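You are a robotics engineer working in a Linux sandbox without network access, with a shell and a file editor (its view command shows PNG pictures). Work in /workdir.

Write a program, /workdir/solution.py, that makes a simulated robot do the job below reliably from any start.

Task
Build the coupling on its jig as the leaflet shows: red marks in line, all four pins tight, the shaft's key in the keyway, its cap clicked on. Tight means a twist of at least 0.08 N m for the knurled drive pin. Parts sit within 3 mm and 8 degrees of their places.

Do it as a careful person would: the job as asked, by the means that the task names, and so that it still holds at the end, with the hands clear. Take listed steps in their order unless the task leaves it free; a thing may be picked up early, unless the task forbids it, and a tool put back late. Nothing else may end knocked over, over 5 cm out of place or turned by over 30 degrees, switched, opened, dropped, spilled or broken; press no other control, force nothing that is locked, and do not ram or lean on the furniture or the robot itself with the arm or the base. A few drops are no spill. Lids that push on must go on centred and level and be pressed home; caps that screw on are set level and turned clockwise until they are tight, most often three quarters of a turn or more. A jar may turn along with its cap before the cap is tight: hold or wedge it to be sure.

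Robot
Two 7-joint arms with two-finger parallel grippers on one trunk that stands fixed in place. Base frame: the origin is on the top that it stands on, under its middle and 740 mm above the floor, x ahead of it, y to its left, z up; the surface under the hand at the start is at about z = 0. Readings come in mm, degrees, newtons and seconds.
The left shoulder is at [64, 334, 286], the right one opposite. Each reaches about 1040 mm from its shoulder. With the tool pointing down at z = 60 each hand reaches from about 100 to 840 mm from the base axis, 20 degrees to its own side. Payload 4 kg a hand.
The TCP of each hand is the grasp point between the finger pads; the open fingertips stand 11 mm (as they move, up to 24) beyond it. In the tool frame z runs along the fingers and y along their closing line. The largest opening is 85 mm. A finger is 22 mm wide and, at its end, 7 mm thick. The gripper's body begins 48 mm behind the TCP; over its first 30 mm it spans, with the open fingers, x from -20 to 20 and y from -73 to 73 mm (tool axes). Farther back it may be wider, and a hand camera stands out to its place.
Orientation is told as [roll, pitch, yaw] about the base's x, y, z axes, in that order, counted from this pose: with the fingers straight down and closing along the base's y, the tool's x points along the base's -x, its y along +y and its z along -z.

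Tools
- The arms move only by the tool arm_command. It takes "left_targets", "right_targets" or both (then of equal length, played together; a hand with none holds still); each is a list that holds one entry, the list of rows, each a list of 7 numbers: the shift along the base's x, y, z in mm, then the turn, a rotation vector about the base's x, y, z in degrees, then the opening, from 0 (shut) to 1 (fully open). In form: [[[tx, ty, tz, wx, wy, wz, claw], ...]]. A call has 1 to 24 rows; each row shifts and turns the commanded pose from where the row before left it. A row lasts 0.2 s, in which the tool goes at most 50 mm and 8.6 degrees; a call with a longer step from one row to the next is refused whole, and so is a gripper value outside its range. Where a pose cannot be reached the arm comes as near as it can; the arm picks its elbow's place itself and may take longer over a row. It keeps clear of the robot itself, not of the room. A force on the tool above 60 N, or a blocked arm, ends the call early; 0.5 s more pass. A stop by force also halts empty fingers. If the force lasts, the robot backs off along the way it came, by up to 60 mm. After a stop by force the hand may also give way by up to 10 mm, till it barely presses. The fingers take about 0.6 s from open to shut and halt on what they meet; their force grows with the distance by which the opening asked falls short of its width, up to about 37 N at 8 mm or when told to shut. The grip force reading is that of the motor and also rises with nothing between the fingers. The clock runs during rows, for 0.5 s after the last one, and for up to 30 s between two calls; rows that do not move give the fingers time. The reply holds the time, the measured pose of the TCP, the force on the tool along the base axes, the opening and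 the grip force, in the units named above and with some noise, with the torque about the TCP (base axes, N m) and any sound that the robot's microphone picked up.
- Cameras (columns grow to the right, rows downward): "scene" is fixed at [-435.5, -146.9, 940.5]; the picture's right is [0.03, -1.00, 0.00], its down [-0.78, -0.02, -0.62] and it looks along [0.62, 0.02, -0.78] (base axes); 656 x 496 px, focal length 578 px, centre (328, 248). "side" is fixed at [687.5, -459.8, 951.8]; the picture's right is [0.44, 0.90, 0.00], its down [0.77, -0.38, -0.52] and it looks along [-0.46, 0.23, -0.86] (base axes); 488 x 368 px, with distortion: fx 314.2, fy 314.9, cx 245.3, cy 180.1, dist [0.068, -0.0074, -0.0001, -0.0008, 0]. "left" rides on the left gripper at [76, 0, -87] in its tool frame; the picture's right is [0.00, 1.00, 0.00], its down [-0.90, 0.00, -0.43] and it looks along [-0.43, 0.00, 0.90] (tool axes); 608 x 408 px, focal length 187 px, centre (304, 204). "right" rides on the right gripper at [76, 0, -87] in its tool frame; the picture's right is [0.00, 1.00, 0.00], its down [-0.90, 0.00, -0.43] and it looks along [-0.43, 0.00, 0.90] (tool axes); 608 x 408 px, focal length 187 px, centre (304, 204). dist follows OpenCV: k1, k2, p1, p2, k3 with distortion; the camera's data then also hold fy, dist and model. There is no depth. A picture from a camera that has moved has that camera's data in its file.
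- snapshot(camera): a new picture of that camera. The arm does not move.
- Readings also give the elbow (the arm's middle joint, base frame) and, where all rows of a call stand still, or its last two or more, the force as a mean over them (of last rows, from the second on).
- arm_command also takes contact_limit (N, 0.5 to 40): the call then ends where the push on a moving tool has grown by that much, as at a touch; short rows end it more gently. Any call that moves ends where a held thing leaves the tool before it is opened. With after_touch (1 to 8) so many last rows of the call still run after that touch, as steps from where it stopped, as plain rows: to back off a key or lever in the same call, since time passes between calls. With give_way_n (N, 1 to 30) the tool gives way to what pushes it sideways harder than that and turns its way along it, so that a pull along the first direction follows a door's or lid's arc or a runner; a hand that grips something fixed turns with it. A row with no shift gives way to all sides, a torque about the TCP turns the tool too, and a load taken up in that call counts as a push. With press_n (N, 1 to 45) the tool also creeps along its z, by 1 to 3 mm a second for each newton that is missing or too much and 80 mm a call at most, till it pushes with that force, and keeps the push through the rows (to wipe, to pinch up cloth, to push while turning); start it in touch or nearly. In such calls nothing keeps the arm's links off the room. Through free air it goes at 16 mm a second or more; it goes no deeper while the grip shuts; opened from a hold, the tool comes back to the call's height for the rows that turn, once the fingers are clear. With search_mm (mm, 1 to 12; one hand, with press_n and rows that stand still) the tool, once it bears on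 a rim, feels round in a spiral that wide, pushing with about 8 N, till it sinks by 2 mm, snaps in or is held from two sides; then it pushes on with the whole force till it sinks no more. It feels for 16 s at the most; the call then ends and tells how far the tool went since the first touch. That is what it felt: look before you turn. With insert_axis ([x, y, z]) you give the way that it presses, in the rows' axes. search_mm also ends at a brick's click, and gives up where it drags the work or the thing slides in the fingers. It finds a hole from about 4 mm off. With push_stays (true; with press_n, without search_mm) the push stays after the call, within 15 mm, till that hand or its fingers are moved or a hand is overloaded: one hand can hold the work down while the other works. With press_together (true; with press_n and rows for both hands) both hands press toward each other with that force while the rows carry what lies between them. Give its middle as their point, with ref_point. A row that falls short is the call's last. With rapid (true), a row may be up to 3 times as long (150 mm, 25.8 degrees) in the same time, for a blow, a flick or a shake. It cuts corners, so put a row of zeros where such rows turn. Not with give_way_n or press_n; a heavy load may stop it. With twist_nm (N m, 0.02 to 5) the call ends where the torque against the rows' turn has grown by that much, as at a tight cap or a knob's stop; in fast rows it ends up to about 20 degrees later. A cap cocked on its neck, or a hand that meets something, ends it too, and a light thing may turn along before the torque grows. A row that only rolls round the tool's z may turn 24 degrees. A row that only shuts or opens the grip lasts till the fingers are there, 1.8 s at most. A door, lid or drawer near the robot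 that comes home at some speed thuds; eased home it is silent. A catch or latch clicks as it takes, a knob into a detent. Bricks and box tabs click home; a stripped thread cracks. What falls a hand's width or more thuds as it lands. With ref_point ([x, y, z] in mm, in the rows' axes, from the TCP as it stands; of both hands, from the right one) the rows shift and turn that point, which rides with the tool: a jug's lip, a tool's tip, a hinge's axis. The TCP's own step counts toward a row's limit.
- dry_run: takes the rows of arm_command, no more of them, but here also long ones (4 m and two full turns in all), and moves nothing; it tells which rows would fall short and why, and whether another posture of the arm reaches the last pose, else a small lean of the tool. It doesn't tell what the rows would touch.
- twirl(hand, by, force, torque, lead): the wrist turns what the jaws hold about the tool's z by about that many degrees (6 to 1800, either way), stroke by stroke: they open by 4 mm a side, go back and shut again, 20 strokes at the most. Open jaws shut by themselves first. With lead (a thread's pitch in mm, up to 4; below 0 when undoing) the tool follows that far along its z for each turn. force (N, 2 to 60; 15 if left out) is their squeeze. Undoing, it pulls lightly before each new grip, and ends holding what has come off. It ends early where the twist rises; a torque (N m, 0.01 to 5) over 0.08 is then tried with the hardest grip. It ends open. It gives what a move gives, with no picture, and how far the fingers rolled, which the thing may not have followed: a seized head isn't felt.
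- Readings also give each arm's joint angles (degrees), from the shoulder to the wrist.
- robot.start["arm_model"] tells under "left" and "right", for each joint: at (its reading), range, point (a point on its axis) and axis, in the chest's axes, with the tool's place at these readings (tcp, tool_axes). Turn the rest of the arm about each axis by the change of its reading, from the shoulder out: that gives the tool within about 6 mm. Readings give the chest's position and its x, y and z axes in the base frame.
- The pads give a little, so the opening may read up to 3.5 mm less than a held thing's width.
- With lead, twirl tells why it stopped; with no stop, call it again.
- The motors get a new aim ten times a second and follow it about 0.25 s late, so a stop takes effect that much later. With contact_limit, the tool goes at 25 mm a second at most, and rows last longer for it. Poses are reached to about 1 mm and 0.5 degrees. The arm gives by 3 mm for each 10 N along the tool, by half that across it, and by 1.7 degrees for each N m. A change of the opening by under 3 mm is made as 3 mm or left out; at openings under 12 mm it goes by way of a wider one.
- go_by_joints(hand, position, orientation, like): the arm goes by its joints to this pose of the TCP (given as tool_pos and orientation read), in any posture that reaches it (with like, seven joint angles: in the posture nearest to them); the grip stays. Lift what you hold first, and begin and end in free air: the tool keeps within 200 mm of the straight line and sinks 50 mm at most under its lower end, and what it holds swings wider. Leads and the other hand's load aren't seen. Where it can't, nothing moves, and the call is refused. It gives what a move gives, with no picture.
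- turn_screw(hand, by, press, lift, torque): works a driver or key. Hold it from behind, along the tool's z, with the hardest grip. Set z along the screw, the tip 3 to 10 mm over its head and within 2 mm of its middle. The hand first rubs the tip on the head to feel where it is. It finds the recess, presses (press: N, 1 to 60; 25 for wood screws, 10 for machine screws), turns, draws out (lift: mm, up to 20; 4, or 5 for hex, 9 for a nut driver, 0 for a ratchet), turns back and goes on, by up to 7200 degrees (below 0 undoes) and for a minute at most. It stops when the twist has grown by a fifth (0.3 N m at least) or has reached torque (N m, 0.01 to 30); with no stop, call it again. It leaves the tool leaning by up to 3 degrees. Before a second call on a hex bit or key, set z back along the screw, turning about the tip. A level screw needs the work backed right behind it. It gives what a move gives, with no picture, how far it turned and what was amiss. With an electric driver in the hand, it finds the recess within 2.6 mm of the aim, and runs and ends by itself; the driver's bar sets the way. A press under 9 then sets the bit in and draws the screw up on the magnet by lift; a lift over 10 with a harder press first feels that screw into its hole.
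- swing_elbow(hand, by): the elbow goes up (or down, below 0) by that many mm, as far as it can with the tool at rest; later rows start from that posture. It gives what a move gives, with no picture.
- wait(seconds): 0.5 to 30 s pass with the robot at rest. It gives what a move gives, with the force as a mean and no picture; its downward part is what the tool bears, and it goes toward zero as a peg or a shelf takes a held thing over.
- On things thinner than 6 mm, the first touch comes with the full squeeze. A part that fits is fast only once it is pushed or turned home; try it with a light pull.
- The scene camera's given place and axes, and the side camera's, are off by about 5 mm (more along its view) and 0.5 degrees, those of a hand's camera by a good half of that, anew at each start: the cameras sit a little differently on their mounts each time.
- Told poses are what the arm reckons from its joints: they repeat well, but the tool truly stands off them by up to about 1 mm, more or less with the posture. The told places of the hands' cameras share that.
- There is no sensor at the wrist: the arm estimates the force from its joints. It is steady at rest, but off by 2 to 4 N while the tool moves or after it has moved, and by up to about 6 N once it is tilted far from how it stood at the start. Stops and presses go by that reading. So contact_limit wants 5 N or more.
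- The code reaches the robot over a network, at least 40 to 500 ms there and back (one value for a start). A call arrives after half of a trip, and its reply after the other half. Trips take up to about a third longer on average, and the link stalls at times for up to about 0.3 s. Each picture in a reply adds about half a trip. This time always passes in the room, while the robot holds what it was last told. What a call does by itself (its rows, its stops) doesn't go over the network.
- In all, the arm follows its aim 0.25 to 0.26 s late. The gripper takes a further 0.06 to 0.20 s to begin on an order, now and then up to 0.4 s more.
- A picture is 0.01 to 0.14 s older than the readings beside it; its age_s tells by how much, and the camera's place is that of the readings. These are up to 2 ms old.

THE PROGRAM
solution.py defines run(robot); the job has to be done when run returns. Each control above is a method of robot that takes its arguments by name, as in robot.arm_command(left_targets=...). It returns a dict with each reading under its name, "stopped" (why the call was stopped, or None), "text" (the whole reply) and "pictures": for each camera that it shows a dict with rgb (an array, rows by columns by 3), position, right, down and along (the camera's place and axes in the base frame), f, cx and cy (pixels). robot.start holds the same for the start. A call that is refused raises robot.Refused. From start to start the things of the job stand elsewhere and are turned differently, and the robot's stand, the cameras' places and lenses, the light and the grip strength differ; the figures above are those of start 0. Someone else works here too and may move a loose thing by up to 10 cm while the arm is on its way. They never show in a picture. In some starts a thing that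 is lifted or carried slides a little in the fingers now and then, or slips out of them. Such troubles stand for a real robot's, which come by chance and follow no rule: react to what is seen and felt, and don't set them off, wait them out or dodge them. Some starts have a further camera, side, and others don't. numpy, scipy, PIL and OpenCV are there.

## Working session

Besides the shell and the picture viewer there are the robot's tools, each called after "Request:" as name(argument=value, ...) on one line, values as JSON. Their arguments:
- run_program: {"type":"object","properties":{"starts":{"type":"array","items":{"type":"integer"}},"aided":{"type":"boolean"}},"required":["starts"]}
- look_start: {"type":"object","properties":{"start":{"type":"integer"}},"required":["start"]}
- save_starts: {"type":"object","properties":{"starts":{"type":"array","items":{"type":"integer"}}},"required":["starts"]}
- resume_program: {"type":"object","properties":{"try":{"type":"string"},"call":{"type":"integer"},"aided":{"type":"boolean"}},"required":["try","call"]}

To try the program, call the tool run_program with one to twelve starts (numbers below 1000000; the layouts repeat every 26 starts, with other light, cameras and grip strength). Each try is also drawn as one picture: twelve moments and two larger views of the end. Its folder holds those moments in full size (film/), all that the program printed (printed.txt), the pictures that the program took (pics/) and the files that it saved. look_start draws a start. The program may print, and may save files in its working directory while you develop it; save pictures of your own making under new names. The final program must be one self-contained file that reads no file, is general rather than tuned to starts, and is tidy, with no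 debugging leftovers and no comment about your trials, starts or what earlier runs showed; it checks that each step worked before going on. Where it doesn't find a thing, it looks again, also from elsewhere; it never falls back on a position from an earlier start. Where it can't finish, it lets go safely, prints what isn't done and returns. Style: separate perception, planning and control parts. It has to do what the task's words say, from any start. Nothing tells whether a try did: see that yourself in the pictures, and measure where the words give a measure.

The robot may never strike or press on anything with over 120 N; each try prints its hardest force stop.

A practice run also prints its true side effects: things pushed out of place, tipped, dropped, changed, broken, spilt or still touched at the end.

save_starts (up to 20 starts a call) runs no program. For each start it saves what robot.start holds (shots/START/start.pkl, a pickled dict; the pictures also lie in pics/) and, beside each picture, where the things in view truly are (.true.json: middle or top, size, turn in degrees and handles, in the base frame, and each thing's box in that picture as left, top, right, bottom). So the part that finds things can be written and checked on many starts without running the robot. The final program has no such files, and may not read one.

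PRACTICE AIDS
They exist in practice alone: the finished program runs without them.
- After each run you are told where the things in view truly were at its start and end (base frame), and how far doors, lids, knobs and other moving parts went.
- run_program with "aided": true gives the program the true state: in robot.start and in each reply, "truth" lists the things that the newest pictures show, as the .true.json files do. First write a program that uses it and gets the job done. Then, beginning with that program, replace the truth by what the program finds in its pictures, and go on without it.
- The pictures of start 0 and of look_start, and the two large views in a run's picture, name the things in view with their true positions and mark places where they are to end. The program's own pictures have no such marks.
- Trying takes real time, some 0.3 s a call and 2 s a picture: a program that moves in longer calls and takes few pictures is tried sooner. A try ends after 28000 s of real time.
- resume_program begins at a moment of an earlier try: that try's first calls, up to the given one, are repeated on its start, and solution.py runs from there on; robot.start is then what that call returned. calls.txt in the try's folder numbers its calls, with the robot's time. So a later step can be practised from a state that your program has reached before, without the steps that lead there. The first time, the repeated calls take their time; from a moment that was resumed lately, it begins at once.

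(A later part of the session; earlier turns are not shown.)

```bash
cd /workdir; ls; ls src tmp | head -80; cat src/10_geometry.py src/20_things.py
```

```text
pics
runs
shots
solution.py
src
start0
tmp
util.py
src:
10_geometry.py
20_things.py
30_vision.py
40_arm.py
50_plan.py
60_control.py

tmp:
a.png
b.png
ba.py
cal0.npy
col.py
fk.py
jigs.pkl
m0.png
m1.png
m2.png
m3.png
m4.png
mini.py
t1.py
t2.py
import itertools
from dataclasses import dataclass, field

import cv2
import numpy as np
from scipy.optimize import least_squares
from scipy.spatial.transform import Rotation

# ======================================================================================
# Geometry helpers (mm and degrees; a pose is a 4 x 4 matrix)
# ======================================================================================

UP = np.array([0.0, 0.0, 1.0])
TOOL_DOWN = np.diag([-1.0, 1.0, -1.0])
SIDES = ("left", "right")


def other_side(side):
    return SIDES[side == SIDES[0]]


def unit(v):
    v = np.asarray(v, float)
    return v / np.maximum(np.linalg.norm(v, axis=-1, keepdims=True), 1e-9)


def wrap(angle):
    return (angle + 180.0) % 360.0 - 180.0


def direction(azimuth):
    a = np.radians(azimuth)
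    return np.stack([np.cos(a), np.sin(a), np.zeros_like(a)], -1)


def azimuth_of(v):
    return np.degrees(np.arctan2(v[..., 1], v[..., 0]))


def spin(axis, angle):
    """Rotation matrices about the coordinate axis with that index."""
    a = np.radians(np.asarray(angle, float))
    i, j = (axis + 1) % 3, (axis + 2) % 3
    m = np.zeros(a.shape + (3, 3))
    m[..., axis, axis] = 1.0
    m[..., i, i] = m[..., j, j] = np.cos(a)
    m[..., j, i] = np.sin(a)
    m[..., i, j] = -np.sin(a)
    return m


def make_pose(position=(0, 0, 0), axes=np.eye(3)):
    position = np.asarray(position, float)
    pose = np.zeros(np.broadcast_shapes(position.shape[:-1], axes.shape[:-2]) + (4, 4))
    pose[..., :3, :3], pose[..., :3, 3], pose[..., 3, 3] = axes, position, 1.0
    return pose


def upright(position, yaw=0.0):
    return make_pose(position, spin(2, yaw))


def tool_pose(position, heading, lean=0.0):
    """Jaws level, the hand camera toward the heading, the fingers leaning that way too."""
    return make_pose(position, spin(2, np.asarray(heading) + 180.0) @ spin(1, lean) @ TOOL_DOWN)


def shifted(pose, shift):
    return make_pose(pose[..., :3, 3] + shift, pose[..., :3, :3])


def backed_off(pose, distance):
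    return shifted(pose, -distance * pose[..., :3, 2])


def apply(pose, points):
    """Points (n x 3) in the frame of each pose, told in the frame that the poses are in."""
    return np.asarray(points, float) @ np.swapaxes(pose[..., :3, :3], -1, -2) + pose[..., None, :3, 3]


def turn_between(start, end):
    return Rotation.from_matrix(end[:3, :3] @ start[:3, :3].T).as_rotvec(degrees=True)


def circle(radius, z=0.0, count=24, centre=(0.0, 0.0)):
    return radius * direction(np.arange(count) * 360.0 / count) + [centre[0], centre[1], z]


def grid(*axes):
    return np.stack(np.meshgrid(*axes, indexing="ij"), -1).reshape(-1, len(axes)).astype(float)


# ======================================================================================
# The work station and the parts
# ======================================================================================

# The jig's frame: origin on the bench under the fixed flange, x toward its red mark.
JIG_TOP = 62.3
FLANGE_RADIUS = 60.0
FLANGE_PLATE = 12.0
HUB_RADIUS = 21.0
HOLES = 44.0 * direction(np.array([45.0, 135.0, 225.0, 315.0]))
JIG_PLATE = (0.0, 0.0, 124.0, 156.0, 10.0)  # middle x and y, then the size along x, y and z
RACKS = ((55.0, 210.0, 36.0, 176.0, 26.0), (56.0, -201.0, 44.0, 120.0, 15.0))
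LEAFLET = (420.0, 193.0, 265.0)  # its frame has x toward the reader

STOCK_DEPTH, STOCK_HEIGHT = 240.0, 135.0  # the strip along the back wall, where boxes stand


@dataclass(frozen=True)
class Kind:
    """A turned part. Its frame has z along its axis from the end that goes in first, x toward its key or mark."""
    name: str
    count: int
    profile: tuple  # cylinders as (radius, from z, to z)
    grip_radius: float
    grip_from: float  # how far down the fingertips reach when it is taken from above
    keyed: bool = False

    @property
    def length(self):
        return self.profile[-1][2]

    @property
    def radius(self):
        return max(radius for radius, _, _ in self.profile)


BUSH = Kind("bush", 4, ((11.0, 0.0, 24.0),), 11.0, 13.0)
SPIGOT = Kind("spigot", 1, ((10.0, 0.0, 34.0),), 10.0, 19.0)
SPACER = Kind("spacer", 1, ((21.0, 0.0, 10.0),), 21.0, 2.0)
FLANGE = Kind("flange", 1, ((FLANGE_RADIUS, 0.0, FLANGE_PLATE), (HUB_RADIUS, FLANGE_PLATE, 30.0)), HUB_RADIUS, 15.0, True)
PIN = Kind("pin", 4, ((5.0, 0.0, 24.0), (6.0, 24.0, 36.0), (8.5, 36.0, 60.0)), 8.5, 46.0)
SHAFT = Kind("shaft", 1, ((10.0, 0.0, 76.0),), 10.0, 50.0, True)
CAP = Kind("cap", 1, ((12.5, 0.0, 18.0),), 12.5, 4.0)
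KINDS = (FLANGE, SPACER, CAP, BUSH, PIN, SHAFT, SPIGOT)


@dataclass(eq=False)
class Part:
    kind: Kind
    pose: np.ndarray
    fitted: bool = False

    @property
    def middle(self):
        return self.point(self.kind.length / 2)

    @property
    def lying(self):
        return abs(self.pose[2, 2]) < 0.7

    def point(self, along):
        return self.pose[:3, 3] + along * self.pose[:3, 2]


@dataclass
class Station:
    """What is known of the bench."""
    jig: np.ndarray = None
    leaflet: np.ndarray = None
    wall: float = None
    parts: list = field(default_factory=list)

    def loose(self, kind=None):
        return [part for part in self.parts if not part.fitted and kind in (None, part.kind)]

    def leaflet_corners(self, margin):
        width, depth, height = LEAFLET
        corners = np.vstack([grid([-depth / 2, depth / 2 + margin], [-1, 1], [0]),
                             grid([-depth / 2, margin - depth / 2], [-1, 1], [height + margin])])
        return apply(self.leaflet, corners * [1, width / 2 + margin, 1])


def lying_pose(foot, heading, rise=0.0):
    """A part on its side whose axis points to the heading, rising by that angle; its x points up."""
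    return make_pose(foot, spin(2, np.asarray(heading) + 180.0) @ spin(1, rise - 90.0))
```

```bash
cd /workdir; cat src/30_vision.py src/40_arm.py
```

```text
# ======================================================================================
# Perception
# ======================================================================================

def ramp(values, zero, one):
    return np.clip((values - zero) / (one - zero), 0.0, 1.0)


def sample(image, pixels):
    pixels = np.asarray(pixels, np.float32)
    return cv2.remap(image, pixels[..., 0], pixels[..., 1], cv2.INTER_LINEAR, borderMode=cv2.BORDER_CONSTANT)


class View:
    """One picture with its camera, what the robot hides of it, and its colours by class."""

    def __init__(self, name, picture, robot_spheres):
        self.name = name
        self.told = make_pose(picture["position"], unit([picture[k] for k in ("right", "down", "along")]).T)
        self.pose = self.told
        self.lens = np.array([[picture["f"], 0, picture["cx"] - 0.5],
                              [0, picture.get("fy", picture["f"]), picture["cy"] - 0.5], [0, 0, 1]])
        rgb = np.ascontiguousarray(picture["rgb"][..., :3])
        if "dist" in picture:
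            rgb = cv2.undistort(rgb, self.lens, np.array(picture["dist"], float))
        self.rgb = cv2.GaussianBlur(rgb.astype(np.float32), (0, 0), 0.6)
        self.size = rgb.shape[1::-1]
        self.visible = np.ones(rgb.shape[:2], np.float32)
        self.hide_spheres(robot_spheres)
        self.colours = self._classify()

    def project(self, points, pose=None):
        pose = self.pose if pose is None else pose
        local = (points - pose[:3, 3]) @ pose[:3, :3] @ self.lens.T
        return local[..., :2] / np.maximum(local[..., 2:], 1.0)

    def rays(self, stride):
        columns, rows = np.meshgrid(*[np.arange(0, n, stride) + (stride - 1) / 2 for n in self.size])
        pixels = np.stack([columns, rows, np.ones_like(rows)], -1)
        return unit(pixels @ np.linalg.inv(self.lens).T @ self.pose[:3, :3].T).astype(np.float32)

    def hide_spheres(self, spheres):
        toward = spheres[:, :3] - self.pose[:3, 3]
        distance = np.linalg.norm(toward, axis=1)
        radius = spheres[:, 3] + 2.0 + 0.008 * distance
        outside = distance > radius + 20.0
        edge = np.sqrt(1.0 - (radius[outside] / distance[outside]) ** 2)
        hidden = (self.rays(4) @ unit(toward[outside]).T.astype(np.float32) > edge).any(-1)
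        self.visible *= cv2.resize((~hidden).astype(np.float32), self.size) > 0.7

    def hide_hull(self, corners):
        """Marks what a convex body with these corners covers."""
        pairs = np.array(list(itertools.combinations(corners, 2)))
        points = np.concatenate([pairs[:, 0] + t * (pairs[:, 1] - pairs[:, 0]) for t in np.linspace(0, 1, 9)])
        points = points[(points - self.pose[:3, 3]) @ self.pose[:3, 2] > 20.0]
        if len(points) > 2:
            cv2.fillConvexPoly(self.visible, cv2.convexHull(np.round(self.project(points)).astype(np.int32)), 0.0)

    def _classify(self):
        """Soft colour classes, taken relative to the blue bench so that the light drops out."""
        log = np.log(self.rgb + 6.0)
        blue, light = log[..., 2] - log[..., 0], log.mean(-1)
        likely = (light > np.log(60.0)) & (log[..., 2] - log[..., 1] > 0.06) & (self.visible > 0)
        if likely.sum() < 500:
            likely = self.visible >= 0
        level = np.percentile(blue[likely], 80)
        for _ in range(3):
            level = np.median(blue[likely & (np.abs(blue - level) < 0.07)])
        log = log - np.median(log[likely & (np.abs(blue - level) < 0.07)], axis=0)
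        warm, red, light = log[..., 0] - log[..., 2], log[..., 0] - log[..., 1], log.mean(-1)
        bench = ramp(warm, 0.21, 0.11) * ramp(red, -0.22, -0.12) * ramp(light, -1.15, -0.85) * ramp(light, 0.6, 0.4)
        plain = (1.0 - bench) * ramp(warm, 0.85, 0.6)
        pure_red = ramp(red - 0.62 * warm, -0.03, 0.1)
        return {"bench": bench,
                "dark": plain * ramp(light, 0.0, -0.35),
                "black": plain * ramp(light, -0.25, -0.6),
                "pale": plain * ramp(light, -0.5, -0.15),
                "orange": ramp(warm, 0.6, 1.0) * (1.0 - pure_red),
                "red": ramp(red, 0.4, 0.7) * pure_red}


class TopView:
    """Several pictures fused into maps of a part of the bench, one for each height and colour."""

    def __init__(self, views, centre, half_size, step):
        self.views, self.step = views, step
        self.count = (2 * np.asarray(half_size, float) / step * np.ones(2)).astype(int) + 1
        self.corner = np.asarray(centre[:2], float) - (self.count - 1) / 2 * step
        self.cells = np.dstack([*np.meshgrid(*[c + step * np.arange(n) for c, n in zip(self.corner, self.count)]),
                                np.zeros(self.count[::-1])])
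        self.weights = [view.visible * cv2.resize(np.maximum(-view.rays(8)[..., 2], 0.0) ** 4, view.size)
                        for view in views]
        self.layers = {}

    def layer(self, height, colour):
        """How much each cell shows that colour ("not ..." turns it round); 0 where nothing sees it."""
        if (height, colour) not in self.layers:
            total, seen = 0.0, 1e-4
            for view, weight in zip(self.views, self.weights):
                shade = view.colours[colour.removeprefix("not ")]
                shade = 1.0 - shade if colour.startswith("not ") else shade
                plane = np.array([[self.step, 0, 0], [0, self.step, 0], [*self.corner, height] - view.pose[:3, 3]])
                both = cv2.warpPerspective(np.dstack([shade * weight, weight]).astype(np.float32),
                                           view.lens @ view.pose[:3, :3].T @ plane.T, tuple(self.count),
                                           flags=cv2.INTER_LINEAR | cv2.WARP_INVERSE_MAP)
                sharpness = (view.lens[0, 0] / max(view.pose[2, 3] - height, 60.0)) ** 2
                total, seen = total + sharpness * both[..., 0], seen + sharpness * both[..., 1]
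            self.layers[height, colour] = (total / seen).astype(np.float32)
        return self.layers[height, colour]

    def match(self, pattern, yaws=(0.0,)):
        """Best score and yaw in each cell for a pattern: groups of (points, colour, weight)."""
        pad = int(max(np.linalg.norm(points[:, :2], axis=1).max() for points, _, _ in pattern) / self.step) + 2
        padded = {(z, colour): np.pad(self.layer(z, colour), pad)
                  for points, colour, _ in pattern for z in set(points[:, 2])}
        columns, rows = self.count
        best, best_yaw = np.zeros((rows, columns), np.float32), np.zeros((rows, columns))
        for yaw in yaws:
            score = np.ones((rows, columns), np.float32)
            for points, colour, weight in pattern:
                offsets = np.round((points @ spin(2, yaw).T)[:, :2] / self.step).astype(int) + pad
                share = sum(padded[z, colour][j:j + rows, i:i + columns] for (i, j), z in zip(offsets, points[:, 2]))
                score *= (share / len(points)) ** weight
            best_yaw[score > best] = yaw
            best = np.maximum(best, score)
        return best, best_yaw

    def peak(self, score, yaw):
        """The best cell of a match, as (score, place, yaw)."""
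        smooth = cv2.GaussianBlur(score, (0, 0), 1.0)
        index = np.unravel_index(np.argmax((smooth + score) * (score > 0)), score.shape)
        return float(score[index]), self.cells[index].copy(), float(yaw[index])


def search(views, pattern, centre, half_size, steps):
    """Coarse to fine search for one turnable thing; steps are (mm, degrees). Gives score and pose."""
    yaw, spread = 0.0, 180.0
    for step, yaw_step in steps:
        top = TopView(views, centre, half_size, step)
        score, centre, yaw = top.peak(*top.match(pattern, yaw + np.arange(-spread, spread, yaw_step)))
        half_size, spread = 3 * step + max(np.abs(p[:, :2]).max() for p, _, _ in pattern), 1.5 * yaw_step
    return score, upright(centre, yaw)


def box_top(box, inset):
    x, y, length, width, height = box
    return grid(x + np.array([-1, 1]) * (length / 2 - inset), y + np.linspace(-1, 1, 6) * (width / 2 - inset), [height])


def box_surroundings(box, distance):
    x, y, length, width, _ = box
    ends = grid([x], y + np.array([-1, 1]) * (width / 2 + distance), [0])
    return np.vstack([ends, grid(x + np.array([-1, 1]) * (length / 2 + distance),
                                 y + np.linspace(-0.5, 0.5, 4) * width, [0])])


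def find_jig(views):
    """The fixed flange on its dark plate between the two racks."""
    pattern = [(np.vstack([circle(53, JIG_TOP, 16), circle(23, JIG_TOP, 6)]), "pale", 1.0),
               (circle(72, JIG_TOP, 16), "not pale", 1.0),
               (box_top(JIG_PLATE, 8), "not bench", 0.5),
               (np.vstack([box_top(rack, 8) for rack in RACKS]), "dark", 1.0),
               (np.vstack([box_surroundings(box, 14) for box in (JIG_PLATE, *RACKS)]), "bench", 1.0)]
    return search(views, pattern, (300, 0), (650, 800), [(8, 4), (2, 1)])


def leaflet_face(across, rise):
    _, depth, height = LEAFLET
    points = grid([0], across, rise)
    points[:, 0] = depth / 2 - points[:, 2] * depth / height
    return points


def find_leaflet(views, jig):
    """The white card that leans back from the jig."""
    half, depth = LEAFLET[0] / 2, LEAFLET[1]
    across = np.linspace(8 - half, half - 8, 9)
    pattern = [(leaflet_face(across, [8]), "pale", 1.0),
               (leaflet_face([8 - half, half - 8], [8, 40, 80, 130]), "pale", 1.0),
               (leaflet_face(across, [130, 250]), "pale", 0.5),
               (grid([depth / 2 + 10], across, [0]), "bench", 1.0),
               (leaflet_face([-10 - half, half + 10], [0, 8, 40]), "bench", 1.0)]
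    return search(views, pattern, apply(jig, [(-280, 0, 0)])[0], 560, [(6, 3), (2, 1)])


def find_back_wall(views, jig):
    """How far behind the jig the bench ends."""
    top = TopView(views, apply(jig, [(-300, 0, 0)])[0], 800, 6)
    behind = -(top.cells - jig[:3, 3]) @ jig[:3, 0]
    beside = np.abs((top.cells - jig[:3, 3]) @ jig[:3, 1])
    cells = behind[(top.layer(0.0, "bench") > 0.4) & (beside < 600) & (behind > 0)]
    counts, edges = np.histogram(cells, np.arange(0, 900, 12))
    return float(edges[np.argmax(counts < 8)])


# ======================================================================================
# Planning: the robot's shape and kinematics, obstacles, paths and grasps
# ======================================================================================

FINGER_HALF_WIDTH = 11.0
FULL_OPENING = 85.0


def fingertip_reach(opening):
    """How far the fingertips stand beyond the TCP; the fingers ride on parallel links."""
    return np.sqrt(56.8 ** 2 - (opening / 2 - 5.5) ** 2) - 32.2


def hand_spheres(opening):
    """Spheres (x, y, z, radius) in the tool frame that cover the hand and the wrist."""
    tip, jaw = fingertip_reach(opening), opening / 2
    spheres = [(0, 0, -112, 40), (0, 0, -150, 41), (0, 0, -190, 39), (0, 0, -230, 39), (0, 0, -270, 44),
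               (84, 0, -103, 24), (55, 0, -118, 12), (-45, 0, -92, 20), (-45, 0, -117, 20)]
    for s in (-1, 1):
        spheres += [(x, s * (jaw + 5.5), tip - back, 5.5) for x in (-5.5, 5.5) for back in (5.5, 15, 25, 35)]
        spheres += [(0, s * (jaw + 16), tip - 52, 15), (0, s * (jaw / 2 + 36), tip / 2 - 62, 17),
                    (0, s * 55, -75, 19), (0, s * 18, -70, 22), (62, s * 24, -152, 26)]
    return np.array(spheres, float)


class Block:
    """A convex obstacle, given by its faces as (outward normal, offset) in the frame of a pose."""

    def __init__(self, pose, faces, margin):
        faces = np.array(faces, float)
        self.normals = faces[:, :3] @ pose[:3, :3].T
        self.offsets = faces[:, 3] + self.normals @ pose[:3, 3] + margin

    @classmethod
    def box(cls, pose, length, width, height, margin):
        return cls(pose, [(1, 0, 0, length / 2), (-1, 0, 0, length / 2), (0, 1, 0, width / 2),
                          (0, -1, 0, width / 2), (0, 0, 1, height)], margin)

    def gap(self, points):
        return (points @ self.normals.T - self.offsets).max(-1)


class Post:
    """An upright cylinder."""

    def __init__(self, centre, radius, top, margin):
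        self.centre, self.radius, self.top = np.array(centre[:2], float), radius + margin, top + margin

    def gap(self, points):
        side = np.hypot(points[..., 0] - self.centre[0], points[..., 1] - self.centre[1]) - self.radius
        above = points[..., 2] - self.top
        return np.where((side > 0) & (above > 0), np.hypot(side, above), np.maximum(side, above))


def segment_gap(points, a, b):
    along = b - a
    t = ((points - a) * along).sum(-1) / np.maximum((along * along).sum(-1), 1e-9)
    return np.linalg.norm(points - a - np.clip(t, 0, 1)[..., None] * along, axis=-1)


class Rod:
    """A cylinder with round ends."""

    def __init__(self, a, b, radius, margin):
        self.a, self.b, self.radius = np.array(a, float), np.array(b, float), radius + margin

    def gap(self, points):
        return segment_gap(points, self.a, self.b) - self.radius


def least_gap(solids, centres, radii, cap=40.0):
    """The smallest gap, up to the cap, between each set of spheres (... x n x 3) and the solids."""
    least = np.full(centres.shape[:-2], cap)
    middle = centres.mean(-2)
    extent = (np.linalg.norm(centres - middle[..., None, :], axis=-1) + radii).max(-1)
    for solid in solids:
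        near = solid.gap(middle) - extent < least
        if near.any():
            least[near] = np.minimum(least[near], (solid.gap(centres[near]) - radii).min(-1))
    return least


FLOOR = Block(np.eye(4), [(0, 0, 1, 0)], 0.5)
SELF_MARGIN = 15.0
MAST = [Post((0, 0), 52, 50, SELF_MARGIN),
        Block.box(upright((-12, 0, 0)), 190, 68, 114, SELF_MARGIN),
        Rod((0, 0, 110), (-150, 0, 680), 24, SELF_MARGIN),
        Rod((-150, 0, 700), (-150, 0, 900), 100, SELF_MARGIN)]


class ArmModel:
    """Kinematics and rough shape of one arm; all methods take many postures at once."""

    JOINT_AXES = (2, 1, 2, 1, 2, 1, 2)
    # Links as (joints before it, both ends as (sideways, up) in the stretched arm, radius).
    LINKS = ((0, (0, 0), (0, 200), 47), (1, (-22, 286), (32, 286), 50), (2, (32, 300), (12, 470), 46),
             (3, (12, 470), (32, 690), 46), (3, (-22, 706), (32, 706), 50), (4, (-20, 720), (0, 880), 42),
             (5, (0, 880), (-15, 1010), 37), (5, (-20, 1021), (20, 1021), 40))

    def __init__(self, start, side):
        model = start["arm_model"][side]
        chest = make_pose(start["chest position"], np.array(start["chest axes"], float).T)
        carry, self.points, self.signs = chest, [], []
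        for axis, point, at, index in zip(model["axis"], model["point"], model["at"], self.JOINT_AXES):
            self.points.append(apply(carry, [point])[0])
            self.signs.append(np.sign((carry[:3, :3] @ axis)[index]))
            back = Rotation.from_rotvec(-at * unit(axis), degrees=True).as_matrix()
            carry = carry @ make_pose(point - back @ point, back)
        self.points, self.signs = np.array(self.points), np.array(self.signs)
        self.tool = carry @ make_pose(model["tcp"], np.array(model["tool_axes"], float).T)
        self.tool[:3, :3] = np.round(self.tool[:3, :3])
        self.low, self.high = np.array(model["range"], float).T
        self.base = np.array([*self.points[0, :2], 0.0])
        self.shoulder = self.base + UP * self.points[1, 2]
        self.upper, self.fore, self.hand = np.diff([*self.points[[1, 3, 5], 2], self.tool[2, 3]])
        outward = np.sign(self.points[2, 1] - self.points[0, 1])
        self.link_ends = np.array([[self.base + (0, outward * y, z) for y, z in ends] for _, *ends, _ in self.LINKS])
        self.link_radii = np.array([link[3] for link in self.LINKS], float)

    def frames(self, joints):
        """How each link, from the base out, is moved from its place in the stretched arm."""
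        frames = [np.broadcast_to(np.eye(4), joints.shape[:-1] + (4, 4))]
        for k, index in enumerate(self.JOINT_AXES):
            turn = spin(index, self.signs[k] * joints[..., k])
            frames.append(frames[-1] @ make_pose(self.points[k] - turn @ self.points[k], turn))
        return frames

    def forward(self, joints):
        return self.frames(joints)[-1] @ self.tool

    def links(self, frames):
        return np.stack([apply(frames[link[0]], ends) for link, ends in zip(self.LINKS, self.link_ends)], -3)

    def joint_room(self, joints):
        return np.minimum(joints - self.low, self.high - joints).min(-1)

    def inverse(self, poses, swivel, shoulder_flip, wrist_flip):
        """Joint angles for tool poses with the elbow swung by swivel, and whether they reach them."""
        aim = poses[..., :3, 3] - self.hand * poses[..., :3, 2]
        for _ in range(4):
            joints = self._inverse_without_offsets(aim, poses[..., :3, :3], swivel, shoulder_flip, wrist_flip)
            miss = poses[..., :3, 3] - self.forward(joints)[..., :3, 3]
            aim = aim + miss
        return joints, np.linalg.norm(miss, axis=-1) < 1.5

    def _inverse_without_offsets(self, wrist, axes, swivel, shoulder_flip, wrist_flip):
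        span = np.linalg.norm(wrist - self.shoulder, axis=-1, keepdims=True)
        out = (wrist - self.shoulder) / span
        span = np.clip(span, self.upper - self.fore + 1, self.upper + self.fore - 1)
        along = (self.upper ** 2 - self.fore ** 2 + span ** 2) / (2 * span)
        high = unit(UP - out * out[..., 2:])
        swivel = np.radians(swivel)[..., None]
        upper = along * out + np.sqrt(self.upper ** 2 - along ** 2) * (
            np.cos(swivel) * high + np.sin(swivel) * np.cross(out, high))
        fore = unit(span * out - upper)
        a1 = azimuth_of(upper) + 180.0 * shoulder_flip
        a2 = np.degrees(np.arccos(np.clip(upper[..., 2] / self.upper, -1, 1))) * (1 - 2 * shoulder_flip)
        frame = spin(2, a1) @ spin(1, a2)
        local = np.einsum("...ji,...j->...i", frame, fore)
        a3, a4 = azimuth_of(local), np.degrees(np.arccos(np.clip(local[..., 2], -1, 1)))
        rest = np.swapaxes(frame @ spin(2, a3) @ spin(1, a4), -1, -2) @ axes @ self.tool[:3, :3].T
        a5 = azimuth_of(rest[..., 2]) + 180.0 * wrist_flip
        a6 = np.degrees(np.arccos(np.clip(rest[..., 2, 2], -1, 1))) * (1 - 2 * wrist_flip)
        a7 = np.degrees(np.arctan2(rest[..., 2, 1], -rest[..., 2, 0])) + 180.0 * wrist_flip
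        return wrap(np.stack([a1, a2, a3, a4, a5, a6, a7], -1) * self.signs)

    def follow(self, joints, poses):
        """The postures that the arm passes as its tool goes to the poses with least joint motion."""
        for _ in range(5):
            frames = self.frames(joints)
            tool = frames[-1] @ self.tool
            axes = np.stack([s * f[..., :3, i] for f, i, s in zip(frames, self.JOINT_AXES, self.signs)], -2)
            pivots = np.stack([apply(f, [p])[..., 0, :] for f, p in zip(frames, self.points)], -2)
            jacobian = np.concatenate([np.cross(axes, tool[..., None, :3, 3] - pivots) / 300.0, axes], -1)
            turn = 0.5 * np.cross(tool[..., :3, :3], poses[..., :3, :3], axis=-2).sum(-1)
            miss = np.concatenate([(poses[..., :3, 3] - tool[..., :3, 3]) / 300.0, turn], -1)
            normal = np.swapaxes(jacobian, -1, -2) @ jacobian + 1e-4 * np.eye(6)
            joints = joints + np.degrees(jacobian @ np.linalg.solve(normal, miss[..., None]))[..., 0]
        return joints, np.linalg.norm(miss, axis=-1) < 0.003
```

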